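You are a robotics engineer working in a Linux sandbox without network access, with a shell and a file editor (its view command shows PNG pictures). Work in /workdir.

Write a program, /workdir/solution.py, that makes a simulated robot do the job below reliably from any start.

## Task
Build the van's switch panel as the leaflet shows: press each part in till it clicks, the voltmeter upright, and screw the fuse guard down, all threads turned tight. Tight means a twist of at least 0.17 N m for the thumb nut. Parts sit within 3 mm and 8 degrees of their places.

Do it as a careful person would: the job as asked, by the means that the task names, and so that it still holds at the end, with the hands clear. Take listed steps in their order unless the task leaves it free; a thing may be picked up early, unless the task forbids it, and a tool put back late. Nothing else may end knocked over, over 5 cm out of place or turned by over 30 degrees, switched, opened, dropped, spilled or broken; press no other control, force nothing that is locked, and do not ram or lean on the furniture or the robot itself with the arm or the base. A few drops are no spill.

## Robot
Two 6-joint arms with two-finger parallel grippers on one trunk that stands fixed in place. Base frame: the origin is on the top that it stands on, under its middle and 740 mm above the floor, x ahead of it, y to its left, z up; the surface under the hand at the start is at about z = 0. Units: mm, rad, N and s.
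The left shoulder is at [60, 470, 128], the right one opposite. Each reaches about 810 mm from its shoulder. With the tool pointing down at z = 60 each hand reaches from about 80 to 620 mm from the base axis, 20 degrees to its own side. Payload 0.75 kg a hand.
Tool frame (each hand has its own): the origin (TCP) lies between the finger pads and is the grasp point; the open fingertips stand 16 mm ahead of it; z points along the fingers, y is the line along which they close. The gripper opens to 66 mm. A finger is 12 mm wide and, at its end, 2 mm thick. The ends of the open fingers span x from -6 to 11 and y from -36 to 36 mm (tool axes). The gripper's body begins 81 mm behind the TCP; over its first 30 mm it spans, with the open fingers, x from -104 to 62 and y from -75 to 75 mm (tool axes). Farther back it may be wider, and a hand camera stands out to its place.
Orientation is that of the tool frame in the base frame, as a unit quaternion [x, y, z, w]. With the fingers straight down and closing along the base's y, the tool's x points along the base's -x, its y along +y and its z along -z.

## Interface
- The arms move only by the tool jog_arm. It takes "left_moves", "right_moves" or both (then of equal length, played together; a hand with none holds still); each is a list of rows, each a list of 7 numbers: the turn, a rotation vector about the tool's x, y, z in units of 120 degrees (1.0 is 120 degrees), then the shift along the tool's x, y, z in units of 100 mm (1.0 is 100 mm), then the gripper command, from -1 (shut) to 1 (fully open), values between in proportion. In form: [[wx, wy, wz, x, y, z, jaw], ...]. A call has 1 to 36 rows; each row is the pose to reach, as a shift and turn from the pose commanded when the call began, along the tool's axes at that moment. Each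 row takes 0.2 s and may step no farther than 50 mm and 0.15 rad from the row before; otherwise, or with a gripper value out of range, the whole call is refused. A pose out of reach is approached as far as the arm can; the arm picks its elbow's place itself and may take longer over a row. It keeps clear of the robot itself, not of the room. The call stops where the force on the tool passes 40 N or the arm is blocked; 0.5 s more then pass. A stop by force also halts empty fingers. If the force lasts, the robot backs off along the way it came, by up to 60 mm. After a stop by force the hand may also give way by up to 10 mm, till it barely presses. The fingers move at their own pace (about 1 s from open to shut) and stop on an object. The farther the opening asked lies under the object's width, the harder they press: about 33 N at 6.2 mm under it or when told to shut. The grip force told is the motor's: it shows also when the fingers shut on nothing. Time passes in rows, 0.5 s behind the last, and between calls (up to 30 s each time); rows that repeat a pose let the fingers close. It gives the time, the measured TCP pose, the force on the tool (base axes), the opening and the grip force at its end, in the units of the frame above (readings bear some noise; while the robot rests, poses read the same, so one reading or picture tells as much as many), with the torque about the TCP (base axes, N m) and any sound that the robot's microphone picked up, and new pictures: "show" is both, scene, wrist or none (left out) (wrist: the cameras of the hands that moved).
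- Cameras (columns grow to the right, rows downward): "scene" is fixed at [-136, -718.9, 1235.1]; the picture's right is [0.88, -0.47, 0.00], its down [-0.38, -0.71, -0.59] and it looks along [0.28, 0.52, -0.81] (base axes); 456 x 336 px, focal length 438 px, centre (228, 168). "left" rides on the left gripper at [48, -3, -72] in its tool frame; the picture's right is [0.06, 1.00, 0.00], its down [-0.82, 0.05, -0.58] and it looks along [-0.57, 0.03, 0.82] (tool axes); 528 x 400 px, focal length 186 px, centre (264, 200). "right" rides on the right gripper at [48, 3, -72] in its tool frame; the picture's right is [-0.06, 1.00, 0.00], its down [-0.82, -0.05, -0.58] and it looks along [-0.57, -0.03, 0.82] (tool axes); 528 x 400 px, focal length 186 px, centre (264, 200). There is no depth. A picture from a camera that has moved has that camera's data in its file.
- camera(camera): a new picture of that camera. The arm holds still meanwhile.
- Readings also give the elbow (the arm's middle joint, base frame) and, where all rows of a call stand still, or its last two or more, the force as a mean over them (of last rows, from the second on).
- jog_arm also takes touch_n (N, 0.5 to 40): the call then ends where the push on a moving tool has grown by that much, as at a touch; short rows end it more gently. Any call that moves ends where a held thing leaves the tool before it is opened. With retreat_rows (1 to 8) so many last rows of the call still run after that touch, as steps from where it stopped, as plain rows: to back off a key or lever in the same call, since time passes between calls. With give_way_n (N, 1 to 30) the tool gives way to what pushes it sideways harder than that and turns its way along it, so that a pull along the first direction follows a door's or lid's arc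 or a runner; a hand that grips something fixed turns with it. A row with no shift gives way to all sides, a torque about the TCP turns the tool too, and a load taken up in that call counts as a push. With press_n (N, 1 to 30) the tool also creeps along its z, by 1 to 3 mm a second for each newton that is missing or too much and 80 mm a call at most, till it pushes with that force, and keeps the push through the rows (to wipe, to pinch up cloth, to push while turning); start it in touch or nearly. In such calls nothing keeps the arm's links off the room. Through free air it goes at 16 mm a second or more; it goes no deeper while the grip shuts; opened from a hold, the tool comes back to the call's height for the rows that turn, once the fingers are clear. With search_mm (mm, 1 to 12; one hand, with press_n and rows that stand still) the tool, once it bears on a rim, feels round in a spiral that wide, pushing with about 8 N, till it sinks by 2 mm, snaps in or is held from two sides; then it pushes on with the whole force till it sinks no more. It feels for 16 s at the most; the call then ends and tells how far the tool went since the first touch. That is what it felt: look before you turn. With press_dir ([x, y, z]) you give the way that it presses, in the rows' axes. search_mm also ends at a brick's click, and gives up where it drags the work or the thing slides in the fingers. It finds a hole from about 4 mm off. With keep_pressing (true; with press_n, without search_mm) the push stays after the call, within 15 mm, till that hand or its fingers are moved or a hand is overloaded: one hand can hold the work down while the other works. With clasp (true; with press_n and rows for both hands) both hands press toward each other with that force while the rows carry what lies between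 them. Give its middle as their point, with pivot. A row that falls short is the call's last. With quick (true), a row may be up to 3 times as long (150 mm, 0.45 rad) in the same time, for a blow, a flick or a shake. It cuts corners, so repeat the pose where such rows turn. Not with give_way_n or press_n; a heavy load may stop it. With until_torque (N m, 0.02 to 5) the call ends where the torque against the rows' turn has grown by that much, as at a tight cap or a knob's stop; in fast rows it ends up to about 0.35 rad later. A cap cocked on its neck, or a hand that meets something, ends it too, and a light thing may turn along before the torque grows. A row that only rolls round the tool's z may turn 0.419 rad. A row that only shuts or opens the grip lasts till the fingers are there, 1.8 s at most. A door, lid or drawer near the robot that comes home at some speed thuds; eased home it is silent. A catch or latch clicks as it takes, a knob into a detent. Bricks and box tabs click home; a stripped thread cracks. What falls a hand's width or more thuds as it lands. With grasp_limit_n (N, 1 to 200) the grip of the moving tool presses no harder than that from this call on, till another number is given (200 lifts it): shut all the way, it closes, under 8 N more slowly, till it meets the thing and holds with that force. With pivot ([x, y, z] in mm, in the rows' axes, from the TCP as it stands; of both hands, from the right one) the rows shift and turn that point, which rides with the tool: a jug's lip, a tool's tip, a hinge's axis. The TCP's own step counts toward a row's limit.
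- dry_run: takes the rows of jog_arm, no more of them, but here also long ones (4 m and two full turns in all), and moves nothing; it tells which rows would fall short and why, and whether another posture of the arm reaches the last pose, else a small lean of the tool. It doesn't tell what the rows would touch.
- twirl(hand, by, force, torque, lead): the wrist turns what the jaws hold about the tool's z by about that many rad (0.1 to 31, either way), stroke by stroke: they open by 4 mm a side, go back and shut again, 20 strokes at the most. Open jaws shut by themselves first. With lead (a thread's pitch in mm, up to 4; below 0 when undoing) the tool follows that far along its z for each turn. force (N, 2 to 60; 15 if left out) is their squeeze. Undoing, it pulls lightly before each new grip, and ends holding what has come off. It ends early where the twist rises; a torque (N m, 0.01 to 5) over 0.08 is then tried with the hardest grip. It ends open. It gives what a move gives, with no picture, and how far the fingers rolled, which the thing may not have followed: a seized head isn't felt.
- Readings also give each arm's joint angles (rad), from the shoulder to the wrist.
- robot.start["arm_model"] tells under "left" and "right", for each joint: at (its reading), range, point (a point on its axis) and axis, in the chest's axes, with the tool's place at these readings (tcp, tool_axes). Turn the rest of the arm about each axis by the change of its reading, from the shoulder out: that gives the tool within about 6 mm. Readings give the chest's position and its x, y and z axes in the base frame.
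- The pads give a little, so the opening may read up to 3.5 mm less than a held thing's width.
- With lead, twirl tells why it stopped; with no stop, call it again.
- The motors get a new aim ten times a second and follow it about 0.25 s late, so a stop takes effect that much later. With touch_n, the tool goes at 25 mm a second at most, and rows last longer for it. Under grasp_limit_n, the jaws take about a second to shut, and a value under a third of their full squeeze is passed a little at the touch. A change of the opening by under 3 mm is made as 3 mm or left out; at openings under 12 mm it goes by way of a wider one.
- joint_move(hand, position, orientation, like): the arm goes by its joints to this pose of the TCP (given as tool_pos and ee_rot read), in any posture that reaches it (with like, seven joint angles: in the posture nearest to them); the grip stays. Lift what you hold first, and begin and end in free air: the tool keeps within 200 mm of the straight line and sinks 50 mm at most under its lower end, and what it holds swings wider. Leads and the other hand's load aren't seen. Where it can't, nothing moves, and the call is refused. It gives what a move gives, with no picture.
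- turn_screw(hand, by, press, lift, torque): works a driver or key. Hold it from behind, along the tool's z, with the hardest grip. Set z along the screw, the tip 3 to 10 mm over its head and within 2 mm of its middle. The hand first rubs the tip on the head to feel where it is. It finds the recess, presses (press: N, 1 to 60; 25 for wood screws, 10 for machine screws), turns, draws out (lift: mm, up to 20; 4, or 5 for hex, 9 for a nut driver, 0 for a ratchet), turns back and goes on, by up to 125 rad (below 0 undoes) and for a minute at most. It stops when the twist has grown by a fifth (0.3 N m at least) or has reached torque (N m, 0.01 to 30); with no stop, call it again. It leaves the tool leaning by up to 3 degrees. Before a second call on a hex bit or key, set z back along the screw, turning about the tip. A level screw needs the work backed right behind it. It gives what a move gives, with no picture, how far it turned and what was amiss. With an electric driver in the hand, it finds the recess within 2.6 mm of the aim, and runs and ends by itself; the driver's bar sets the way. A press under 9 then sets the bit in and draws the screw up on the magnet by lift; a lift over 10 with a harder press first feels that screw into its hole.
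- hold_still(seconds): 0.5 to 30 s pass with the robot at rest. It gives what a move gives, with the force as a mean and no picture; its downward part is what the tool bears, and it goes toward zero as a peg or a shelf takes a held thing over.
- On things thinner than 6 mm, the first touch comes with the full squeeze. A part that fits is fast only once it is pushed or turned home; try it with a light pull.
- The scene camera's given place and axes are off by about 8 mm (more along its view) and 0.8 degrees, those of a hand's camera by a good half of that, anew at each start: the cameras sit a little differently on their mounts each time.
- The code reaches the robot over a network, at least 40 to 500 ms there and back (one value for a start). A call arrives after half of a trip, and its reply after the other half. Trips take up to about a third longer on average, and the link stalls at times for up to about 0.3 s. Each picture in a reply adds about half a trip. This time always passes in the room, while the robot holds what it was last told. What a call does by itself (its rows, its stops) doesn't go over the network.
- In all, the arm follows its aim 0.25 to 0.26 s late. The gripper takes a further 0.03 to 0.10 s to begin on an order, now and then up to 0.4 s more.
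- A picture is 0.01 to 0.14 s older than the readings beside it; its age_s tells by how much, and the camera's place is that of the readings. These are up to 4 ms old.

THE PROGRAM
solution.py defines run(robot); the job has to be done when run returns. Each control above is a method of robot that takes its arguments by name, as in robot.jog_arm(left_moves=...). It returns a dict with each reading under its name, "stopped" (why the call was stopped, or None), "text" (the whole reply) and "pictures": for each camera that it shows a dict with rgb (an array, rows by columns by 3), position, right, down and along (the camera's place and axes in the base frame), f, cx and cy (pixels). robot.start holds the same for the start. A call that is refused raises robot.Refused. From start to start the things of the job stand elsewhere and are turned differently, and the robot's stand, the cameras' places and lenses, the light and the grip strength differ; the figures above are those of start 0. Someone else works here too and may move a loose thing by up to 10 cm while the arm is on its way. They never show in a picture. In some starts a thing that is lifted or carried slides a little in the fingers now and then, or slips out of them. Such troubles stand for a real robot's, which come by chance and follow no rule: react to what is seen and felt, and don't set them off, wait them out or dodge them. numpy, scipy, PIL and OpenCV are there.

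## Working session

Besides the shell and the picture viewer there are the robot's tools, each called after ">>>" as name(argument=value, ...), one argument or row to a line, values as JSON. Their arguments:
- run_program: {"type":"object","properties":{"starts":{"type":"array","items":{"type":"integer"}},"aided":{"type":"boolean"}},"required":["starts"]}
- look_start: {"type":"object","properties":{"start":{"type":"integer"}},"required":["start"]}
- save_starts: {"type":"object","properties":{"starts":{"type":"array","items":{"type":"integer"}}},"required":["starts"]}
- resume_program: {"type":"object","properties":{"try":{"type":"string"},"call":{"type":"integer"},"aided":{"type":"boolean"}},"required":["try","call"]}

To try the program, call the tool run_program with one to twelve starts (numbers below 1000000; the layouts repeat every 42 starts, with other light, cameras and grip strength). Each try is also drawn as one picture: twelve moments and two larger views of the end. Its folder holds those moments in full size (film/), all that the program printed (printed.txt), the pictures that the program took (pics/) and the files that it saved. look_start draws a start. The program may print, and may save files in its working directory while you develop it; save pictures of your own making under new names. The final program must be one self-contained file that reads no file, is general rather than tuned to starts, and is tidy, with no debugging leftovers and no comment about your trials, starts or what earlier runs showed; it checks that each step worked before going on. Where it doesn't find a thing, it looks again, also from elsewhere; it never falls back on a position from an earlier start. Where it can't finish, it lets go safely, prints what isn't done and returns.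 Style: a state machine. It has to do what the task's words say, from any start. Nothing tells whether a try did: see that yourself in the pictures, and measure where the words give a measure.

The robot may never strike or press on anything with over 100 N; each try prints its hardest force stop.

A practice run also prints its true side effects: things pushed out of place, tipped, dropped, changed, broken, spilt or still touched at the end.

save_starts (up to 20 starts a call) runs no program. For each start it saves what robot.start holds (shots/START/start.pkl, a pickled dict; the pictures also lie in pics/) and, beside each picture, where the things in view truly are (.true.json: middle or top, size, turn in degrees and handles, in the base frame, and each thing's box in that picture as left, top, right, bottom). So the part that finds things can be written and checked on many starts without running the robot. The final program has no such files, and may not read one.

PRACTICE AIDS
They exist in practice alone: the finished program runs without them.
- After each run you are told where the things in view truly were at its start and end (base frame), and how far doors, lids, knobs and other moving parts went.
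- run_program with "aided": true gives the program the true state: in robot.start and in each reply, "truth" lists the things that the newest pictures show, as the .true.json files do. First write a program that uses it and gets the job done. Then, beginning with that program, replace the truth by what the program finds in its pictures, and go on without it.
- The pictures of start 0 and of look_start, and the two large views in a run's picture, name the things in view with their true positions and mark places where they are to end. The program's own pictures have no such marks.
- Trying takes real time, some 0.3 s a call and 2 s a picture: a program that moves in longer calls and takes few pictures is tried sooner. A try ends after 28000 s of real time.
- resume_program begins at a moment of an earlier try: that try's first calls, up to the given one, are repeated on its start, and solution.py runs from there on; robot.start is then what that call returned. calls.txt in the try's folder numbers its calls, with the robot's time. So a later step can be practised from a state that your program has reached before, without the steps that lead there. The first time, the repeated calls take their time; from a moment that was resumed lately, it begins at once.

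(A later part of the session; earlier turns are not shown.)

>>> run_program(
  starts=[0,1,8,10,2,3,4,5,7,9,11,12],
  aided=true,
)

```text
start 0: the program ran to its end; ended at 829 s after 334 calls; force stops 0; side effects: none; picture: runs/024_start0/film.png
truly, at the start (base frame, mm): fuse guard middle [406.0, -302.0, 18.0], turned 93.0 degrees; rocker module middle [180.0, 392.0, 17.0], turned 173.0 degrees; rocker module middle [196.0, 271.0, 21.0], turned -17.0 degrees; rocker module middle [175.0, 180.0, 16.0], turned -172.0 degrees; rocker module middle [374.0, 304.0, 21.0], turned 13.0 degrees; blade fuse middle [411.0, 255.0, 12.0], turned 69.0 degrees; blade fuse middle [434.0, 398.0, 12.0], turned 173.0 degrees; blade fuse middle [237.0, 407.0, 12.0], turned 142.0 degrees; blade fuse middle [320.0, 323.0, 12.0], turned 8.0 degrees; voltmeter middle [216.0, -268.0, 26.0], turned -161.0 degrees; charging module middle [503.0, -289.0, 17.0], turned -89.0 degrees; outlet module middle [199.0, -198.0, 26.0], turned 79.0 degrees; dimmer knob middle [326.0, -374.0, 17.0], turned -8.0 degrees; thumb nut middle [345.0, -316.0, 16.0], turned 87.0 degrees; thumb nut middle [286.0, -456.0, 12.0], turned -33.0 degrees; switch console middle [340.0, -20.0, 45.0], turned -90.0 degrees
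truly, at the end (base frame, mm): fuse guard middle [293.0, 28.0, 62.0], turned 90.0 degrees; rocker module middle [178.0, 392.0, 17.0], turned 173.0 degrees; rocker module middle [196.0, 270.0, 21.0], turned -17.0 degrees; rocker module middle [175.0, 180.0, 15.0], turned -174.0 degrees; rocker module middle [374.0, 304.0, 21.0], turned 13.0 degrees; blade fuse middle [237.0, 407.0, 12.0], turned 142.0 degrees; blade fuse middle [320.0, 323.0, 12.0], turned 8.0 degrees; voltmeter middle [216.0, -268.0, 26.0], turned -161.0 degrees; outlet module middle [199.0, -198.0, 26.0], turned 79.0 degrees; dimmer knob middle [326.0, -374.0, 17.0], turned -8.0 degrees; thumb nut middle [293.0, 119.0, 78.0], turned 129.0 degrees; thumb nut middle [293.0, -62.0, 77.0], turned 67.0 degrees; orange t-shirt middle [398.0, -757.0, 32.0], its own corners (two of the hem, then the upper outer ends) [[337.0, -761.0, 2.0], [390.0, -755.0, 1.0], [431.0, -858.0, 1.0], [347.0, -682.0, 1.0]], the middle of its top edge [481.0, -766.0, 3.0], 18% lying open
right nut: the fingers met something on their way
The panel is built.

start 1: the program ran to its end; ended at 1022 s after 335 calls; force stops 0; side effects: none; picture: runs/024_start1/film.png
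truly, at the start (base frame, mm): fuse guard middle [442.0, -312.0, 18.0], turned -86.0 degrees; rocker module middle [410.0, 210.0, 21.0], turned -28.0 degrees; rocker module middle [259.0, 283.0, 21.0], turned -152.0 degrees; rocker module middle [434.0, 378.0, 21.0], turned -58.0 degrees; rocker module middle [176.0, 376.0, 17.0], turned 167.0 degrees; blade fuse middle [306.0, 172.0, 12.0], turned 28.0 degrees; blade fuse middle [442.0, 280.0, 12.0], turned -68.0 degrees; blade fuse middle [384.0, 315.0, 12.0], turned 68.0 degrees; blade fuse middle [223.0, 102.0, 12.0], turned 82.0 degrees; voltmeter middle [346.0, -271.0, 26.0], turned -28.0 degrees; charging module middle [231.0, -81.0, 26.0], turned -173.0 degrees; outlet module middle [287.0, -392.0, 26.0], turned -21.0 degrees; dimmer knob middle [168.0, -293.0, 12.0], turned -88.0 degrees; thumb nut middle [244.0, -235.0, 16.0], turned 23.0 degrees; thumb nut middle [376.0, -456.0, 12.0], turned -7.0 degrees; switch console middle [340.0, -20.0, 45.0], turned -90.0 degrees
truly, at the end (base frame, mm): fuse guard middle [292.0, 31.0, 62.0], turned 90.0 degrees; rocker module middle [409.0, 211.0, 21.0], turned -28.0 degrees; rocker module middle [258.0, 284.0, 21.0], turned -152.0 degrees; rocker module middle [432.0, 379.0, 21.0], turned -58.0 degrees; rocker module middle [174.0, 377.0, 17.0], turned 168.0 degrees; blade fuse middle [305.0, 173.0, 12.0], turned 28.0 degrees; blade fuse middle [441.0, 281.0, 12.0], turned -68.0 degrees; blade fuse middle [383.0, 316.0, 12.0], turned 68.0 degrees; blade fuse middle [222.0, 103.0, 12.0], turned 82.0 degrees; voltmeter middle [345.0, -270.0, 26.0], turned -28.0 degrees; charging module middle [230.0, -80.0, 26.0], turned -173.0 degrees; outlet module middle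 [286.0, -391.0, 26.0], turned -21.0 degrees; dimmer knob middle [168.0, -293.0, 12.0], turned -88.0 degrees; thumb nut middle [292.0, 122.0, 78.0], turned 106.0 degrees; thumb nut middle [376.0, -456.0, 11.0], turned -9.0 degrees; switch console middle [338.0, -18.0, 45.0], turned -90.0 degrees
left nut: there is no way to grip it
left nut: there is no way to grip it
left nut: there is no way to grip it
left nut: the left arm was stopped: stopped in row 14 (left hand): the held thing left the tool; the commanded pose is now the measured one
left nut: the left arm was stopped: stopped in row 7 (left hand): the held thing left the tool; the commanded pose is now the measured one
left nut: it did not click home
left nut: the left arm was stopped: stopped in row 7 (left hand): the held thing left the tool; the commanded pose is now the measured one

start 8: the program ran to its end; ended at 760 s after 315 calls; force stops 0; side effects: none; picture: runs/024_start8/film.png
truly, at the start (base frame, mm): fuse guard middle [295.0, -321.0, 18.0], turned -178.0 degrees; rocker module middle [175.0, 256.0, 15.0], turned -180.0 degrees; rocker module middle [448.0, 290.0, 21.0], turned -64.0 degrees; rocker module middle [223.0, 190.0, 21.0], turned -151.0 degrees; rocker module middle [176.0, 389.0, 17.0], turned -163.0 degrees; blade fuse middle [187.0, 46.0, 10.0], turned -43.0 degrees; blade fuse middle [225.0, 307.0, 12.0], turned -18.0 degrees; blade fuse middle [213.0, 130.0, 12.0], turned -4.0 degrees; blade fuse middle [361.0, 353.0, 12.0], turned 25.0 degrees; voltmeter middle [211.0, -5.0, 26.0], turned 166.0 degrees; charging module middle [242.0, -482.0, 16.0], turned 175.0 degrees; dimmer knob middle [194.0, -382.0, 17.0], turned 124.0 degrees; thumb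 nut middle [181.0, -437.0, 10.0], turned 44.0 degrees; thumb nut middle [325.0, -386.0, 16.0], turned -90.0 degrees; switch console middle [340.0, -20.0, 45.0], turned -90.0 degrees; switch kit board middle [330.0, -20.0, 11.0], turned -90.0 degrees
truly, at the end (base frame, mm): fuse guard middle [293.0, 29.0, 62.0], turned -90.0 degrees; rocker module middle [174.0, 256.0, 15.0], turned 180.0 degrees; rocker module middle [448.0, 290.0, 21.0], turned -64.0 degrees; rocker module middle [223.0, 190.0, 21.0], turned -151.0 degrees; rocker module middle [175.0, 389.0, 17.0], turned -162.0 degrees; blade fuse middle [186.0, 46.0, 10.0], turned -41.0 degrees; blade fuse middle [225.0, 307.0, 12.0], turned -18.0 degrees; blade fuse middle [213.0, 130.0, 12.0], turned -4.0 degrees; blade fuse middle [361.0, 353.0, 12.0], turned 25.0 degrees; voltmeter middle [211.0, -5.0, 26.0], turned 166.0 degrees; charging module middle [242.0, -482.0, 16.0], turned 175.0 degrees; outlet module middle [461.0, -384.0, 26.0], turned 174.0 degrees; dimmer knob middle [194.0, -382.0, 17.0], turned 124.0 degrees; thumb nut middle [181.0, -437.0, 10.0], turned 44.0 degrees; thumb nut middle [294.0, 120.0, 78.0], turned 77.0 degrees; switch console middle [340.0, -20.0, 45.0], turned -90.0 degrees
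s farther than a row can; nothing moved
right nut: row 1 steps farther than a row can; nothing moved
right nut: row 1 steps farther than a row can; nothing moved
right nut: row 1 steps farther than a row can; nothing moved
right nut: row 1 steps farther than a row can; nothing moved
right nut: row 1 steps farther than a row can; nothing moved
right nut: row 1 steps farther than a row can; nothing moved
right nut: row 1 steps farther than a row can; nothing moved
right nut: row 1 steps farther than a row can; nothing moved
right nut: row 1 steps farther than a row can; nothing moved
right nut: row 1 steps farther than a row can; nothing moved
right nut: row 1 steps farther than a row can; nothing moved
right nut: row 1 steps farther than a row can; nothing moved
right nut: row 1 steps farther than a row can; nothing moved
right nut: row 1 steps farther than a row can; nothing moved
right nut: row 1 steps farther than a row can; nothing moved
right nut: row 1 steps farther than a row can; nothing moved
right nut: row 1 steps farther than a row can; nothing moved
right nut: row 1 steps farther than a row can; nothing moved
right nut: row 1 steps farther than a row can; nothing moved
right nut: row 1 steps farther than a row can; nothing moved
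right nut: row 1 steps farther than a row can; nothing moved
right nut: row 1 steps farther than a row can; nothing moved
right nut: row 1 steps farther than a row can; nothing moved
right nut: row 1 steps farther than a row can; nothing moved
right nut: row 1 steps farther than a row can; nothing moved
right nut: row 1 steps farther than a row can; nothing moved
right nut: row 1 steps farther than a row can; nothing moved
right nut: row 1 steps farther than a row can; nothing moved
right nut: row 1 steps farther than a row can; nothing moved
right nut: row 1 steps farther than a row can; nothing moved
right nut: row 1 steps farther than a row can; nothing moved
right nut: row 1 steps farther than a row can; nothing moved
right nut: row 1 steps farther than a row can; nothing moved
right nut: row 1 steps farther than a row can; nothing moved
right nut: row 1 steps farther than a row can; nothing moved
right nut: row 1 steps farther than a row can; nothing moved
right nut: row 1 steps farther than a row can; nothing moved
right nut: row 1 steps farther than a row can; nothing moved
right nut: row 1 steps farther than a row can; nothing moved
right nut: row 1 steps farther than a row can; nothing moved
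Not done: right nut

start 10: the program ran to its end; ended at 1033 s after 399 calls; force stops 0; side effects: none; picture: runs/024_start10/film.png
truly, at the start (base frame, mm): fuse guard middle [368.0, -497.0, 18.0], turned 124.0 degrees; rocker module middle [229.0, -8.0, 21.0], turned -12.0 degrees; rocker module middle [192.0, 194.0, 20.0], turned 100.0 degrees; rocker module middle [433.0, 338.0, 21.0], turned -48.0 degrees; rocker module middle [213.0, 125.0, 21.0], turned 37.0 degrees; blade fuse middle [173.0, 24.0, 3.0], turned 119.0 degrees; blade fuse middle [375.0, 357.0, 12.0], turned -64.0 degrees; blade fuse middle [447.0, 255.0, 12.0], turned 32.0 degrees; blade fuse middle [222.0, 55.0, 12.0], turned -102.0 degrees; voltmeter middle [219.0, -72.0, 26.0], turned -174.0 degrees; charging module middle [206.0, -472.0, 26.0], turned -37.0 degrees; outlet module middle [210.0, -357.0, 26.0], turned 160.0 degrees; dimmer knob middle [264.0, -398.0, 17.0], turned 93.0 degrees; thumb nut middle [482.0, -350.0, 12.0], turned 94.0 degrees; thumb nut middle [235.0, -174.0, 16.0], turned -93.0 degrees; switch console middle [340.0, -70.0, 45.0], turned -90.0 degrees
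truly, at the end (base frame, mm): fuse guard middle [293.0, -20.0, 62.0], turned 90.0 degrees; rocker module middle [229.0, -8.0, 21.0], turned -12.0 degrees; rocker module middle [192.0, 194.0, 20.0], turned 100.0 degrees; rocker module middle [433.0, 338.0, 21.0], turned -48.0 degrees; rocker module middle [213.0, 125.0, 21.0], turned 37.0 degrees; blade fuse middle [173.0, 24.0, 3.0], turned 119.0 degrees; blade fuse middle [375.0, 357.0, 12.0], turned -64.0 degrees; blade fuse middle [222.0, 55.0, 12.0], turned -102.0 degrees; voltmeter middle [219.0, -72.0, 26.0], turned -174.0 degrees; charging module middle [206.0, -472.0, 26.0], turned -37.0 degrees; outlet module middle [210.0, -357.0, 26.0], turned 160.0 degrees; dimmer knob middle [264.0, -398.0, 17.0], turned 93.0 degrees; thumb nut middle [293.0, -111.0, 77.0], turned -118.0 degrees; thumb nut middle [293.0, 70.0, 77.0], turned 147.0 degrees; switch console middle [339.0, -70.0, 45.0], turned -90.0 degrees; switch kit board middle [330.0, -70.0, 11.0], turned -90.0 degrees
getting ready: the left camera does not show the fingers where they belong
right nut: the fingers met something on their way
right nut: the fingers met something on their way

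start 2: the program ran to its end; ended at 1116 s after 513 calls; force stops 0; side effects: sp fuse1 is still touched; picture: runs/024_start2/film.png
truly, at the start (base frame, mm): fuse guard middle [405.0, -330.0, 18.0], turned -88.0 degrees; rocker module middle [206.0, -40.0, 21.0], turned 111.0 degrees; rocker module middle [195.0, 183.0, 20.0], turned -168.0 degrees; rocker module middle [303.0, 280.0, 21.0], turned -175.0 degrees; rocker module middle [255.0, 424.0, 17.0], turned 101.0 degrees; blade fuse middle [467.0, 233.0, 12.0], turned -54.0 degrees; blade fuse middle [395.0, 378.0, 12.0], turned 118.0 degrees; blade fuse middle [381.0, 278.0, 12.0], turned -102.0 degrees; blade fuse middle [400.0, 207.0, 12.0], turned -24.0 degrees; voltmeter middle [267.0, -303.0, 26.0], turned -16.0 degrees; charging module middle [333.0, -322.0, 26.0], turned 10.0 degrees; outlet module middle [193.0, -298.0, 26.0], turned 95.0 degrees; dimmer knob middle [238.0, -226.0, 17.0], turned 5.0 degrees; thumb nut middle [225.0, -166.0, 16.0], turned -131.0 degrees; thumb nut middle [198.0, -115.0, 16.0], turned -90.0 degrees; switch console middle [340.0, -20.0, 45.0], turned -90.0 degrees
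truly, at the end (base frame, mm): fuse guard middle [405.0, -330.0, 18.0], turned -88.0 degrees; rocker module middle [303.0, 280.0, 21.0], turned -175.0 degrees; rocker module middle [255.0, 424.0, 17.0], turned 102.0 degrees; blade fuse middle [293.0, 87.0, 69.0], turned 90.0 degrees; blade fuse middle [395.0, 378.0, 12.0], turned 118.0 degrees; blade fuse middle [381.0, 278.0, 12.0], turned -102.0 degrees; blade fuse middle [400.0, 207.0, 12.0], turned -24.0 degrees; voltmeter middle [267.0, -303.0, 26.0], turned -16.0 degrees; charging module middle [333.0, -322.0, 26.0], turned 10.0 degrees; outlet module middle [193.0, -298.0, 26.0], turned 95.0 degrees; dimmer knob middle [238.0, -226.0, 17.0], turned 5.0 degrees; thumb nut middle [225.0, -166.0, 16.0], turned -131.0 degrees; thumb nut middle [198.0, -115.0, 16.0], turned -90.0 degrees; switch console middle [340.0, -20.0, 45.0], turned -90.0 degrees; switch kit board middle [330.0, -20.0, 11.0], turned -90.0 degrees; switch panel leaflet middle [600.0, -16.0, 133.0], turned -92.0 degrees
orange fuse: the fingers met something on their way
orange fuse: it did not find its way in
orange fuse: it did not find its way in
orange fuse: it did not find its way in
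orange fuse: it did not find its way in
orange fuse: it did not find its way in

start 3: the program ran to its end; ended at 1026 s after 443 calls; force stops 0; side effects: sp fuse2 is still touched; picture: runs/024_start3/film.png
truly, at the start (base frame, mm): fuse guard middle [406.0, -409.0, 18.0], turned 72.0 degrees; rocker module middle [308.0, 378.0, 21.0], turned 44.0 degrees; rocker module middle [195.0, 246.0, 21.0], turned -67.0 degrees; rocker module middle [298.0, 303.0, 21.0], turned 96.0 degrees; rocker module middle [409.0, 285.0, 21.0], turned 154.0 degrees; blade fuse middle [185.0, 178.0, 7.0], turned -91.0 degrees; blade fuse middle [181.0, 56.0, 7.0], turned -53.0 degrees; blade fuse middle [411.0, 369.0, 12.0], turned 81.0 degrees; blade fuse middle [388.0, 407.0, 12.0], turned 106.0 degrees; voltmeter middle [163.0, -171.0, 16.0], turned -85.0 degrees; charging module middle [220.0, -392.0, 26.0], turned -76.0 degrees; outlet module middle [379.0, -248.0, 26.0], turned 67.0 degrees; dimmer knob middle [302.0, -442.0, 17.0], turned 65.0 degrees; thumb nut middle [223.0, -252.0, 16.0], turned 58.0 degrees; thumb nut middle [439.0, -267.0, 16.0], turned 3.0 degrees; switch console middle [340.0, -20.0, 45.0], turned -90.0 degrees
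truly, at the end (base frame, mm): fuse guard middle [406.0, -409.0, 18.0], turned 72.0 degrees; rocker module middle [308.0, 378.0, 21.0], turned 44.0 degrees; rocker module middle [195.0, 246.0, 21.0], turned -67.0 degrees; rocker module middle [298.0, 303.0, 21.0], turned 96.0 degrees; rocker module middle [409.0, 285.0, 21.0], turned 154.0 degrees; blade fuse middle [294.0, 88.0, 56.0], turned 90.0 degrees; blade fuse middle [292.0, 48.0, 70.0], turned 90.0 degrees; blade fuse middle [411.0, 369.0, 12.0], turned 81.0 degrees; blade fuse middle [388.0, 407.0, 12.0], turned 106.0 degrees; voltmeter middle [163.0, -171.0, 16.0], turned -85.0 degrees; charging module middle [220.0, -392.0, 26.0], turned -76.0 degrees; outlet module middle [379.0, -248.0, 26.0], turned 67.0 degrees; thumb nut middle [223.0, -252.0, 16.0], turned 58.0 degrees; thumb nut middle [439.0, -267.0, 16.0], turned 3.0 degrees; switch console middle [340.0, -20.0, 45.0], turned -90.0 degrees; switch kit board middle [330.0, -20.0, 11.0], turned -90.0 degrees
orange fuse: it did not find its way in
orange fuse: it did not find its way in
orange fuse: it did not find its way in
red fuse: there is no way to grip it
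red fuse: it did not find its way in

start 4: the program ran to its end; ended at 1133 s after 555 calls; force stops 0; side effects: sp fuse1 is still touched; picture: runs/024_start4/film.png
truly, at the start (base frame, mm): fuse guard middle [405.0, -280.0, 18.0], turned -88.0 degrees; rocker module middle [386.0, 335.0, 21.0], turned -3.0 degrees; rocker module middle [211.0, 272.0, 21.0], turned -50.0 degrees; rocker module middle [257.0, 344.0, 21.0], turned -13.0 degrees; rocker module middle [200.0, 41.0, 21.0], turned 45.0 degrees; blade fuse middle [417.0, 415.0, 12.0], turned -164.0 degrees; blade fuse middle [325.0, 445.0, 12.0], turned 10.0 degrees; blade fuse middle [283.0, 475.0, 10.0], turned -179.0 degrees; blade fuse middle [190.0, 466.0, 7.0], turned -179.0 degrees; voltmeter middle [225.0, -314.0, 26.0], turned 69.0 degrees; charging module middle [223.0, -394.0, 26.0], turned 42.0 degrees; outlet module middle [323.0, -212.0, 26.0], turned -151.0 degrees; dimmer knob middle [191.0, -173.0, 17.0], turned 135.0 degrees; thumb nut middle [461.0, -269.0, 16.0], turned -161.0 degrees; thumb nut middle [469.0, -320.0, 16.0], turned -131.0 degrees; switch console middle [340.0, 30.0, 45.0], turned -90.0 degrees
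truly, at the end (base frame, mm): fuse guard middle [405.0, -280.0, 18.0], turned -88.0 degrees; rocker module middle [386.0, 335.0, 21.0], turned -3.0 degrees; rocker module middle [210.0, 272.0, 21.0], turned -49.0 degrees; rocker module middle [257.0, 344.0, 21.0], turned -13.0 degrees; rocker module middle [200.0, 42.0, 21.0], turned 44.0 degrees; blade fuse middle [295.0, 140.0, 68.0], turned 90.0 degrees; blade fuse middle [190.0, 469.0, 6.0], turned -179.0 degrees; voltmeter middle [225.0, -314.0, 26.0], turned 69.0 degrees; charging module middle [223.0, -394.0, 26.0], turned 42.0 degrees; outlet module middle [323.0, -212.0, 26.0], turned -151.0 degrees; dimmer knob middle [191.0, -173.0, 17.0], turned 135.0 degrees; thumb nut middle [461.0, -269.0, 16.0], turned -161.0 degrees; thumb nut middle [469.0, -320.0, 16.0], turned -131.0 degrees; switch console middle [340.0, 31.0, 45.0], turned -90.0 degrees; switch kit board middle [330.0, 30.0, 11.0], turned -90.0 degrees; switch panel leaflet middle [603.0, 32.0, 133.0], turned -92.0 degrees
orange fuse: it did not find its way in
orange fuse: it did not find its way in
orange fuse: it did not find its way in
orange fuse: it did not find its way in
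orange fuse: it did not find its way in

start 5: the program ran to its end; ended at 1023 s after 378 calls; force stops 0; side effects: sp fuse1 is still touched; picture: runs/024_start5/film.png
truly, at the start (base frame, mm): fuse guard middle [405.0, -330.0, 18.0], turned -88.0 degrees; rocker module middle [440.0, 375.0, 21.0], turned 75.0 degrees; rocker module middle [198.0, 69.0, 21.0], turned -4.0 degrees; rocker module middle [177.0, 266.0, 17.0], turned 162.0 degrees; rocker module middle [420.0, 217.0, 21.0], turned 18.0 degrees; blade fuse middle [240.0, 348.0, 12.0], turned 57.0 degrees; blade fuse middle [296.0, 185.0, 12.0], turned -64.0 degrees; blade fuse middle [245.0, 69.0, 12.0], turned -42.0 degrees; voltmeter middle [489.0, -343.0, 16.0], turned -77.0 degrees; charging module middle [336.0, -419.0, 26.0], turned 77.0 degrees; outlet module middle [238.0, -284.0, 26.0], turned 39.0 degrees; dimmer knob middle [313.0, -274.0, 17.0], turned -175.0 degrees; thumb nut middle [464.0, -278.0, 16.0], turned -87.0 degrees; thumb nut middle [195.0, -432.0, 16.0], turned 123.0 degrees; switch console middle [340.0, -20.0, 45.0], turned -90.0 degrees; switch kit board middle [330.0, -20.0, 11.0], turned -90.0 degrees
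truly, at the end (base frame, mm): fuse guard middle [405.0, -330.0, 18.0], turned -88.0 degrees; rocker module middle [440.0, 375.0, 21.0], turned 75.0 degrees; rocker module middle [198.0, 69.0, 21.0], turned -4.0 degrees; rocker module middle [176.0, 267.0, 17.0], turned 161.0 degrees; rocker module middle [420.0, 217.0, 21.0], turned 18.0 degrees; blade fuse middle [230.0, 160.0, 42.0], turned 152.0 degrees; blade fuse middle [296.0, 185.0, 12.0], turned -64.0 degrees; blade fuse middle [191.0, 198.0, 12.0], turned 108.0 degrees; voltmeter middle [489.0, -343.0, 16.0], turned -77.0 degrees; charging module middle [336.0, -419.0, 26.0], turned 77.0 degrees; outlet module middle [238.0, -284.0, 26.0], turned 39.0 degrees; dimmer knob middle [313.0, -274.0, 17.0], turned -175.0 degrees; thumb nut middle [464.0, -278.0, 16.0], turned -87.0 degrees; thumb nut middle [195.0, -432.0, 16.0], turned 123.0 degrees; switch kit board middle [330.0, -20.0, 11.0], turned -90.0 degrees; switch console middle [340.0, -20.0, 45.0], turned -90.0 degrees
orange fuse: it did not find its way in
orange fuse: it did not find its way in
orange fuse: it did not find its way in
orange fuse: it did not find its way in
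orange fuse: it did not find its way in

start 7: the program ran to its end; ended at 1098 s after 436 calls; force stops 0; side effects: sp fuse1 is still touched; picture: runs/024_start7/film.png
truly, at the start (base frame, mm): fuse guard middle [439.0, -391.0, 18.0], turned 70.0 degrees; rocker module middle [193.0, -75.0, 21.0], turned -122.0 degrees; rocker module middle [223.0, 168.0, 21.0], turned 38.0 degrees; rocker module middle [175.0, 245.0, 17.0], turned 172.0 degrees; rocker module middle [289.0, 245.0, 21.0], turned 112.0 degrees; blade fuse middle [272.0, 159.0, 12.0], turned 0.0 degrees; blade fuse middle [423.0, 265.0, 12.0], turned -27.0 degrees; blade fuse middle [177.0, 403.0, 3.0], turned 165.0 degrees; blade fuse middle [388.0, 279.0, 12.0], turned 28.0 degrees; voltmeter middle [213.0, -353.0, 26.0], turned 7.0 degrees; charging module middle [231.0, -427.0, 26.0], turned -100.0 degrees; outlet module middle [305.0, -306.0, 26.0], turned -119.0 degrees; dimmer knob middle [191.0, 28.0, 17.0], turned 60.0 degrees; thumb nut middle [281.0, -461.0, 9.0], turned -22.0 degrees; thumb nut middle [301.0, -399.0, 16.0], turned -108.0 degrees; switch console middle [340.0, -20.0, 45.0], turned -90.0 degrees
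truly, at the end (base frame, mm): fuse guard middle [439.0, -391.0, 18.0], turned 70.0 degrees; rocker module middle [192.0, -76.0, 21.0], turned -114.0 degrees; rocker module middle [289.0, 245.0, 21.0], turned 112.0 degrees; blade fuse middle [293.0, 90.0, 65.0], turned 90.0 degrees; blade fuse middle [424.0, 265.0, 12.0], turned -27.0 degrees; blade fuse middle [177.0, 403.0, 3.0], turned 165.0 degrees; blade fuse middle [388.0, 279.0, 12.0], turned 28.0 degrees; voltmeter middle [213.0, -353.0, 26.0], turned 7.0 degrees; charging module middle [231.0, -427.0, 26.0], turned -100.0 degrees; outlet module middle [305.0, -306.0, 26.0], turned -119.0 degrees; thumb nut middle [281.0, -461.0, 8.0], turned -21.0 degrees; thumb nut middle [301.0, -399.0, 16.0], turned -108.0 degrees; switch console middle [339.0, -19.0, 45.0], turned -90.0 degrees; switch kit board middle [330.0, -20.0, 11.0], turned -90.0 degrees; switch panel leaflet middle [609.0, -36.0, 133.0], turned -91.0 degrees; orange t-shirt middle [398.0, -757.0, 32.0], its own corners (two of the hem, then the upper outer ends) [[337.0, -761.0, 2.0], [390.0, -755.0, 1.0], [431.0, -858.0, 1.0], [347.0, -682.0, 1.0]], the middle of its top edge [481.0, -766.0, 3.0], 18% lying open
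orange fuse: it did not find its way in
orange fuse: it did not find its way in
orange fuse: it did not find its way in
orange fuse: it did not find its way in
orange fuse: it did not find its way in

start 9: the program ran to its end; ended at 617 s after 281 calls; force stops 0; side effects: none; picture: runs/024_start9/film.png
truly, at the start (base frame, mm): rocker module middle [376.0, 308.0, 21.0], turned 3.0 degrees; rocker module middle [297.0, 343.0, 21.0], turned -22.0 degrees; rocker module middle [394.0, 399.0, 21.0], turned -106.0 degrees; rocker module middle [251.0, 194.0, 21.0], turned -138.0 degrees; blade fuse middle [464.0, 246.0, 12.0], turned 176.0 degrees; blade fuse middle [253.0, 290.0, 12.0], turned -118.0 degrees; blade fuse middle [234.0, 364.0, 12.0], turned 60.0 degrees; blade fuse middle [347.0, 405.0, 12.0], turned -16.0 degrees; voltmeter middle [379.0, -290.0, 26.0], turned -114.0 degrees; charging module middle [221.0, -422.0, 26.0], turned 53.0 degrees; outlet module middle [206.0, -258.0, 26.0], turned -18.0 degrees; dimmer knob middle [206.0, -85.0, 17.0], turned 21.0 degrees; thumb nut middle [315.0, -262.0, 16.0], turned 171.0 degrees; thumb nut middle [351.0, -434.0, 16.0], turned -166.0 degrees; switch console middle [340.0, -20.0, 45.0], turned -90.0 degrees; switch kit board middle [330.0, -20.0, 11.0], turned -90.0 degrees
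truly, at the end (base frame, mm): fuse guard middle [456.0, -403.0, 18.0], turned 106.0 degrees; rocker module middle [376.0, 308.0, 21.0], turned 3.0 degrees; rocker module middle [297.0, 343.0, 21.0], turned -22.0 degrees; rocker module middle [394.0, 399.0, 21.0], turned -106.0 degrees; rocker module middle [251.0, 194.0, 21.0], turned -138.0 degrees; blade fuse middle [227.0, -19.0, 12.0], turned -120.0 degrees; blade fuse middle [253.0, 290.0, 12.0], turned -118.0 degrees; blade fuse middle [234.0, 364.0, 12.0], turned 60.0 degrees; blade fuse middle [347.0, 405.0, 12.0], turned -16.0 degrees; voltmeter middle [379.0, -290.0, 26.0], turned -114.0 degrees; charging module middle [221.0, -422.0, 26.0], turned 53.0 degrees; outlet module middle [206.0, -258.0, 26.0], turned -18.0 degrees; dimmer knob middle [206.0, -85.0, 17.0], turned 21.0 degrees; thumb nut middle [315.0, -262.0, 16.0], turned 171.0 degrees; thumb nut middle [351.0, -434.0, 16.0], turned -166.0 degrees; switch console middle [340.0, -20.0, 45.0], turned -90.0 degrees
nge fuse: the left arm cannot go straight there
orange fuse: the left arm cannot go straight there
orange fuse: the left arm cannot go straight there
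orange fuse: the left arm cannot go straight there
orange fuse: the left arm cannot go straight there
orange fuse: the left arm cannot go straight there
orange fuse: the left arm cannot go straight there
orange fuse: the left arm cannot go straight there
orange fuse: the left arm cannot go straight there
orange fuse: the left arm cannot go straight there
orange fuse: the left arm cannot go straight there
orange fuse: the left arm cannot go straight there
orange fuse: the left arm cannot go straight there
orange fuse: the left arm cannot go straight there
orange fuse: the left arm cannot go straight there
orange fuse: the left arm cannot go straight there
orange fuse: the left arm cannot go straight there
orange fuse: the left arm cannot go straight there
orange fuse: the left arm cannot go straight there
orange fuse: the left arm cannot go straight there
orange fuse: the left arm cannot go straight there
orange fuse: the left arm cannot go straight there
orange fuse: the left arm cannot go straight there
orange fuse: the left arm cannot go straight there
orange fuse: the left arm cannot go straight there
orange fuse: the left arm cannot go straight there
orange fuse: the left arm cannot go straight there
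orange fuse: the left arm cannot go straight there
orange fuse: the left arm cannot go straight there
orange fuse: the left arm cannot go straight there
orange fuse: the left arm cannot go straight there
orange fuse: the left arm cannot go straight there
orange fuse: the left arm cannot go straight there
orange fuse: the left arm cannot go straight there
orange fuse: the left arm cannot go straight there
orange fuse: the left arm cannot go straight there
orange fuse: the left arm cannot go straight there
orange fuse: the left arm cannot go straight there
orange fuse: the left arm cannot go straight there
orange fuse: the left arm cannot go straight there
orange fuse: the left arm cannot go straight there
orange fuse: the left arm cannot go straight there
orange fuse: the left arm cannot go straight there
orange fuse: the left arm cannot go straight there
orange fuse: the left arm cannot go straight there
orange fuse: the left arm cannot go straight there
orange fuse: the left arm cannot go straight there
orange fuse: the left arm cannot go straight there
Not done: orange fuse, red fuse, brown fuse, blue fuse

start 11: the program ran to its end; ended at 1065 s after 509 calls; force stops 0; side effects: none; picture: runs/024_start11/film.png
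truly, at the start (base frame, mm): fuse guard middle [398.0, -305.0, 18.0], turned 82.0 degrees; rocker module middle [421.0, 236.0, 21.0], turned -141.0 degrees; rocker module middle [201.0, 370.0, 21.0], turned -85.0 degrees; rocker module middle [295.0, 365.0, 21.0], turned -154.0 degrees; rocker module middle [231.0, 70.0, 21.0], turned -38.0 degrees; blade fuse middle [264.0, 319.0, 12.0], turned -93.0 degrees; voltmeter middle [153.0, -350.0, 16.0], turned -94.0 degrees; charging module middle [298.0, -424.0, 26.0], turned -110.0 degrees; outlet module middle [322.0, -326.0, 26.0], turned -169.0 degrees; dimmer knob middle [491.0, -315.0, 12.0], turned 94.0 degrees; thumb nut middle [199.0, -258.0, 16.0], turned -91.0 degrees; thumb nut middle [184.0, -78.0, 12.0], turned 143.0 degrees; switch console middle [340.0, -20.0, 45.0], turned -90.0 degrees; switch kit board middle [330.0, -20.0, 11.0], turned -90.0 degrees; switch panel leaflet middle [603.0, 31.0, 133.0], turned -90.0 degrees
truly, at the end (base frame, mm): fuse guard middle [398.0, -305.0, 18.0], turned 82.0 degrees; rocker module middle [421.0, 236.0, 21.0], turned -141.0 degrees; rocker module middle [201.0, 370.0, 21.0], turned -85.0 degrees; rocker module middle [296.0, 365.0, 21.0], turned -154.0 degrees; rocker module middle [231.0, 70.0, 21.0], turned -38.0 degrees; blade fuse middle [293.0, 86.0, 61.0], turned 91.0 degrees; blade fuse middle [264.0, 319.0, 12.0], turned -93.0 degrees; blade fuse middle [196.0, 188.0, 12.0], turned -150.0 degrees; charging module middle [298.0, -424.0, 26.0], turned -110.0 degrees; outlet module middle [322.0, -326.0, 26.0], turned -169.0 degrees; dimmer knob middle [491.0, -315.0, 12.0], turned 94.0 degrees; thumb nut middle [199.0, -258.0, 16.0], turned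 -91.0 degrees; thumb nut middle [183.0, -78.0, 11.0], turned 147.0 degrees; switch console middle [340.0, -20.0, 45.0], turned -90.0 degrees; switch kit board middle [330.0, -20.0, 11.0], turned -90.0 degrees; switch panel leaflet middle [603.0, 31.0, 133.0], turned -90.0 degrees
truly, parts that move: label printer cover turns from 0 (shut) to 110 (open) degrees: -0 at the start, -0 to -0 on the way, -0 at the end
orange fuse: it is not where it was seen
orange fuse: it did not find its way in
orange fuse: it did not find its way in
orange fuse: it did not find its way in
orange fuse: it did not find its way in
orange fuse: it did not find its way in

start 12: the program ran to its end; ended at 1008 s after 442 calls; force stops 0; side effects: sp fuse1 is still touched; picture: runs/024_start12/film.png
truly, at the start (base frame, mm): fuse guard middle [478.0, -352.0, 17.0], turned 38.0 degrees; rocker module middle [284.0, 215.0, 21.0], turned -80.0 degrees; rocker module middle [426.0, 385.0, 21.0], turned -35.0 degrees; rocker module middle [391.0, 301.0, 21.0], turned -27.0 degrees; rocker module middle [244.0, 354.0, 21.0], turned 96.0 degrees; blade fuse middle [467.0, 220.0, 12.0], turned 13.0 degrees; blade fuse middle [300.0, 329.0, 12.0], turned -74.0 degrees; blade fuse middle [436.0, 301.0, 12.0], turned 78.0 degrees; voltmeter middle [277.0, -445.0, 26.0], turned -147.0 degrees; charging module middle [193.0, -131.0, 26.0], turned 10.0 degrees; outlet module middle [198.0, -299.0, 26.0], turned 171.0 degrees; dimmer knob middle [233.0, 18.0, 17.0], turned 115.0 degrees; thumb nut middle [287.0, -296.0, 16.0], turned 96.0 degrees; thumb nut middle [358.0, -421.0, 16.0], turned -90.0 degrees; switch console middle [340.0, -20.0, 45.0], turned -90.0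 degrees; switch kit board middle [330.0, -20.0, 11.0], turned -90.0 degrees
truly, at the end (base frame, mm): fuse guard middle [478.0, -352.0, 17.0], turned 38.0 degrees; rocker module middle [284.0, 215.0, 21.0], turned -80.0 degrees; rocker module middle [426.0, 385.0, 21.0], turned -35.0 degrees; rocker module middle [391.0, 301.0, 21.0], turned -27.0 degrees; rocker module middle [244.0, 354.0, 21.0], turned 96.0 degrees; blade fuse middle [232.0, 100.0, 42.0], turned -89.0 degrees; blade fuse middle [299.0, 329.0, 12.0], turned -74.0 degrees; voltmeter middle [277.0, -445.0, 26.0], turned -147.0 degrees; charging module middle [193.0, -131.0, 26.0], turned 10.0 degrees; outlet module middle [198.0, -299.0, 26.0], turned 171.0 degrees; dimmer knob middle [233.0, 18.0, 17.0], turned 115.0 degrees; thumb nut middle [287.0, -296.0, 16.0], turned 96.0 degrees; thumb nut middle [358.0, -421.0, 16.0], turned -90.0 degrees; switch kit board middle [330.0, -20.0, 11.0], turned -90.0 degrees; switch console middle [340.0, -20.0, 45.0], turned -90.0 degrees; switch panel leaflet middle [595.0, 9.0, 133.0], turned -90.0 degrees
orange fuse: it did not find its way in
orange fuse: it did not find its way in
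orange fuse: it did not find its way in
orange fuse: it did not find its way in
orange fuse: it did not find its way in
```

```bash
cd /workdir && for s in 2 3 4 5 7 9 11 12; do echo "-- $s"; grep -h "^TRIAL" runs/024_start$s/log.txt | sed -E 's/truth.*//; s/  */ /g; s/\[ /[/g; s/ \]/]/g; s/TRIAL //; s/bias \[[^]]*\] //' ; done
```

```text
-- 2
2 2.5 n 4 h 7.0 tilt 9.0 end [-0.69 -1.36 6.97] left 45 True 
3 2.5 n 2 h 5.5 tilt 14.0 end [1.03 -1.47 5.54] left 38 True 
0 4.5 n 3 h 4.9 tilt 1.0 end [-1.19 0.23 4.89] left 52 True 
1 4.5 n 3 h 4.9 tilt 2.0 end [0.39 0.3 4.89] left 52 True 
2 4.5 n 1 h 4.8 tilt 2.0 end [-0.78 0.73 4.75] left 52 True 
3 4.5 n 2 h 3.7 tilt 16.0 end [0.97 -4.65 3.7] left 52 True 
0 2.5 n 3 h 5.0 tilt 0.0 end [-1.07 -0.07 5.04] left 45 True 
1 2.5 n 5 h 6.1 tilt 1.0 end [0.69 0.61 6.09] left 45 True 
2 2.5 n 1 h 5.7 tilt 0.0 end [-0.62 0.38 5.74] left 45 True 
3 2.5 n 2 h 4.7 tilt 3.0 end [-0.01 1.4 4.71] left 45 True 
0 4.5 n 2 h 4.4 tilt 4.0 end [-0.12 1.22 4.43] left 45 True 
1 4.5 n 3 h 5.1 tilt 2.0 end [0.95 0.64 5.12] left 45 True 
2 4.5 n 1 h 4.4 tilt 3.0 end [-1.26 -0.85 4.35] left 52 False 
3 4.5 n 1 h 4.9 tilt 4.0 end [-0.13 -0.2 4.94] left 52 False 
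0 2.5 n 6 h 5.2 tilt 2.0 end [-0.77 -0.14 5.22] left 52 False 
1 2.5 n 2 h 5.0 tilt 2.0 end [-0.5 -0.07 5.02] left 52 False 
2 2.5 n 1 h 5.4 tilt 1.0 end [-0.03 0.21 5.36] left 52 False 
3 2.5 n 2 h 5.4 tilt 3.0 end [-2.61 -2.06 5.36] left 52 False 
-- 3
3 2.5 n 1 h 2.6 tilt 0.0 end [1.17 -0.4 2.61] left 37 True 
0 4.5 n 1 h 1.7 tilt 6.0 end [0.77 1.16 1.72] left 37 True 
1 4.5 n 1 h 2.0 tilt 2.0 end [1.45 -0.36 1.96] left 37 True 
2 4.5 n 1 h 1.3 tilt 1.0 end [2.12 0.74 1.26] left 37 True 
3 4.5 n 1 h 2.0 tilt 2.0 end [1.55 0.12 1.98] left 37 True 
0 2.5 n 1 h 2.0 tilt 6.0 end [1.15 0.88 1.97] left 37 True 
1 2.5 n 1 h 3.4 tilt 2.0 end [0.87 -0.34 3.42] left 53 True 
2 2.5 n 1 h 2.9 tilt 5.0 end [0.9 0.41 2.94] left 53 True 
3 2.5 n 1 h 3.4 tilt 1.0 end [0.71 -0.49 3.37] left 53 True 
0 4.5 n 1 h 3.4 tilt 2.0 end [0.32 -0.42 3.44] left 53 True 
1 4.5 n 1 h 2.9 tilt 5.0 end [1. -0.36 2.88] left 53 True 
2 4.5 n 1 h 2.5 tilt 11.0 end [-0.21 2. 2.51] left 53 True 
3 4.5 n 1 h 3.6 tilt 4.0 end [1.13 -0.35 3.57] right 37 True 
0 2.5 n 1 h 3.4 tilt 2.0 end [-0.71 -0.7 3.39] right 37 True 
1 2.5 n 1 h 2.9 tilt 6.0 end [0.41 -0.36 2.92] right 37 True 
-- 4
0 4.5 n 7 h 6.7 tilt 4.0 end [-0.35 -1.84 6.71] left 37 True 
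1 4.5 n 5 h 6.5 tilt 2.0 end [-0.46 -0.67 6.52] left 37 True 
2 4.5 n 1 h 6.3 tilt 2.0 end [0.25 -0.51 6.29] left 37 True 
3 4.5 n 2 h 6.1 tilt 6.0 end [-0.41 2.4 6.11] left 37 True 
0 2.5 n 7 h 6.2 tilt 6.0 end [-0.34 -1.49 6.15] left 38 True 
1 2.5 n 5 h 6.3 tilt 1.0 end [-0.23 -0.07 6.28] left 37 True 
2 2.5 n 4 h 6.5 tilt 3.0 end [0.04 0.34 6.52] left 37 True 
3 2.5 n 2 h 5.0 tilt 17.0 end [-0.47 4.53 4.97] left 37 True 
0 4.5 n 7 h 11.7 tilt 1.0 end [-0.93 -4.78 11.71] left 45 True 
1 4.5 n 5 h 6.3 tilt 3.0 end [-0.43 0.52 6.26] left 45 True 
2 4.5 n 1 h 5.8 tilt 2.0 end [-0.43 0.52 5.8] left 45 True 
3 4.5 n 2 h 5.0 tilt 9.0 end [-0.24 2.78 5.03] left 45 True 
0 2.5 n 7 h 5.9 tilt 5.0 end [0.44 -1.27 5.87] left 45 True 
1 2.5 n 5 h 6.2 tilt 1.0 end [-0.08 0.27 6.21] left 45 True 
2 2.5 n 3 h 6.5 tilt 4.0 end [-0.48 -0.05 6.46] left 45 True 
3 2.5 n 2 h 5.4 tilt 3.0 end [-0.07 1.13 5.36] left 45 True 
0 4.5 n 5 h 5.3 tilt 2.0 end [-0.38 0.48 5.26] left 45 True 
1 4.5 n 5 h 5.4 tilt 1.0 end [0.5 0.08 5.39] left 45 True 
-- 5
1 4.5 n 1 h 4.4 tilt 6.0 end [-0.47 1.56 4.44] left 37 True 
2 4.5 n 4 h 5.7 tilt 9.0 end [-1.01 -0.69 5.69] left 37 True 
3 4.5 n 2 h 5.0 tilt 14.0 end [-0.32 -4.02 5.03] left 37 True 
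0 2.5 n 7 h 7.5 tilt 11.0 end [0.1 -2.61 7.5] left 37 True 
1 2.5 n 5 h 6.7 tilt 6.0 end [0.62 -0.79 6.74] left 52 True 
2 2.5 n 3 h 6.7 tilt 6.0 end [-0.88 -0.21 6.7] left 52 True 
3 2.5 n 2 h 4.7 tilt 14.0 end [0.45 5.13 4.65] left 37 True 
-- 7
3 4.5 n 2 h 6.3 tilt 11.0 end [0.95 -1.97 6.35] left 37 True 
0 2.5 n 3 h 5.3 tilt 1.0 end [-1.14 -0.69 5.3] left 45 True 
1 2.5 n 5 h 5.9 tilt 2.0 end [0.59 -0.33 5.91] left 45 True 
2 2.5 n 1 h 5.4 tilt 1.0 end [0.2 -0.26 5.39] left 45 True 
3 2.5 n 2 h 4.1 tilt 15.0 end [-0.34 -4.61 4.13] left 45 True 
0 4.5 n 7 h 7.5 tilt 11.0 end [-0.86 -1.98 7.48] left 45 True 
1 4.5 n 5 h 7.2 tilt 9.0 end [-0.87 -1.66 7.19] left 45 True 
2 4.5 n 4 h 6.7 tilt 11.0 end [-0.36 -2.31 6.68] left 45 True 
3 4.5 n 2 h 7.5 tilt 12.0 end [-0.22 -2.15 7.48] left 38 True 
0 2.5 n 7 h 8.9 tilt 16.0 end [-0.8 -3.2 8.87] left 38 True 
-- 9
1 2.5 n 5 h 6.1 tilt 0.0 end [-0.07 -0.27 6.06] left 37 True 
2 2.5 n 1 h 5.5 tilt 0.0 end [-0.17 -0.43 5.54] left 37 True 
3 2.5 n 2 h 4.3 tilt 11.0 end [0.82 3.36 4.28] left 37 True 
-- 11
3 2.5 n 2 h 5.4 tilt 8.0 end [0.19 1.12 5.36] left 52 False 
0 4.5 n 1 h 3.7 tilt 2.0 end [1.55 -0.5 3.7] left 37 True 
1 4.5 n 1 h 3.9 tilt 1.0 end [0.91 -0.14 3.9] left 37 True 
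2 4.5 n 1 h 3.1 tilt 1.0 end [0.15 -0.23 3.1] left 37 True 
3 4.5 n 1 h 4.8 tilt 9.0 end [-0.09 -0.35 4.83] left 37 True 
0 2.5 n 1 h 4.7 tilt 0.0 end [0.57 -0.56 4.73] left 52 True 
1 2.5 n 1 h 4.7 tilt 2.0 end [0.49 -0.14 4.65] left 52 True 
2 2.5 n 1 h 3.4 tilt 10.0 end [0.58 1.36 3.41] left 52 True 
3 2.5 n 2 h 4.8 tilt 17.0 end [-1. 6. 4.77] left 53 True 
0 4.5 n 7 h 7.2 tilt 2.0 end [-0.99 -1.01 7.21] left 37 True 
1 4.5 n 5 h 6.4 tilt 4.0 end [-0.27 0.14 6.36] left 37 True 
2 4.5 n 3 h 6.6 tilt 2.0 end [-1.24 0.58 6.6] left 37 True 
3 4.5 n 2 h 4.6 tilt 11.0 end [-0.56 4.74 4.6] left 37 True 
0 2.5 n 1 h 5.0 tilt 3.0 end [-0.3 0.09 4.99] right 53 True 
1 2.5 n 2 h 5.1 tilt 0.0 end [-0.35 -0.59 5.07] right 53 True 
2 2.5 n 1 h 4.5 tilt 0.0 end [-0.24 -0.32 4.51] right 53 True 
3 2.5 n 2 h 4.2 tilt 3.0 end [1.2 0.24 4.24] right 53 True 
0 4.5 n 1 h 4.7 tilt 2.0 end [-0.53 0.19 4.71] right 53 True 
1 4.5 n 1 h 4.9 tilt 2.0 end [-0.42 -0.39 4.9] right 53 True 
-- 12
0 4.5 n 4 h 0.7 tilt 62.0 end [-0.35 7.13 0.7] left 37 True 
1 4.5 n 5 h 6.4 tilt 4.0 end [-0.33 0.46 6.42] left 37 True 
2 4.5 n 3 h 6.5 tilt 6.0 end [-1.21 0.33 6.54] left 37 True 
3 4.5 n 2 h 3.4 tilt 13.0 end [0.5 5.46 3.43] left 45 True 
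0 2.5 n 7 h 8.5 tilt 3.0 end [1.9 -7.32 8.48] left 37 True 
1 2.5 n 5 h 7.1 tilt 0.0 end [-0.37 -0.23 7.1] left 37 True 
2 2.5 n 2 h 6.7 tilt 2.0 end [-0.24 0.24 6.7] left 37 True 
3 2.5 n 2 h 6.2 tilt 7.0 end [-0.49 1.84 6.21] left 37 True 
0 4.5 n 7 h 6.9 tilt 5.0 end [-0.13 -2.25 6.86] left 45 True 
```

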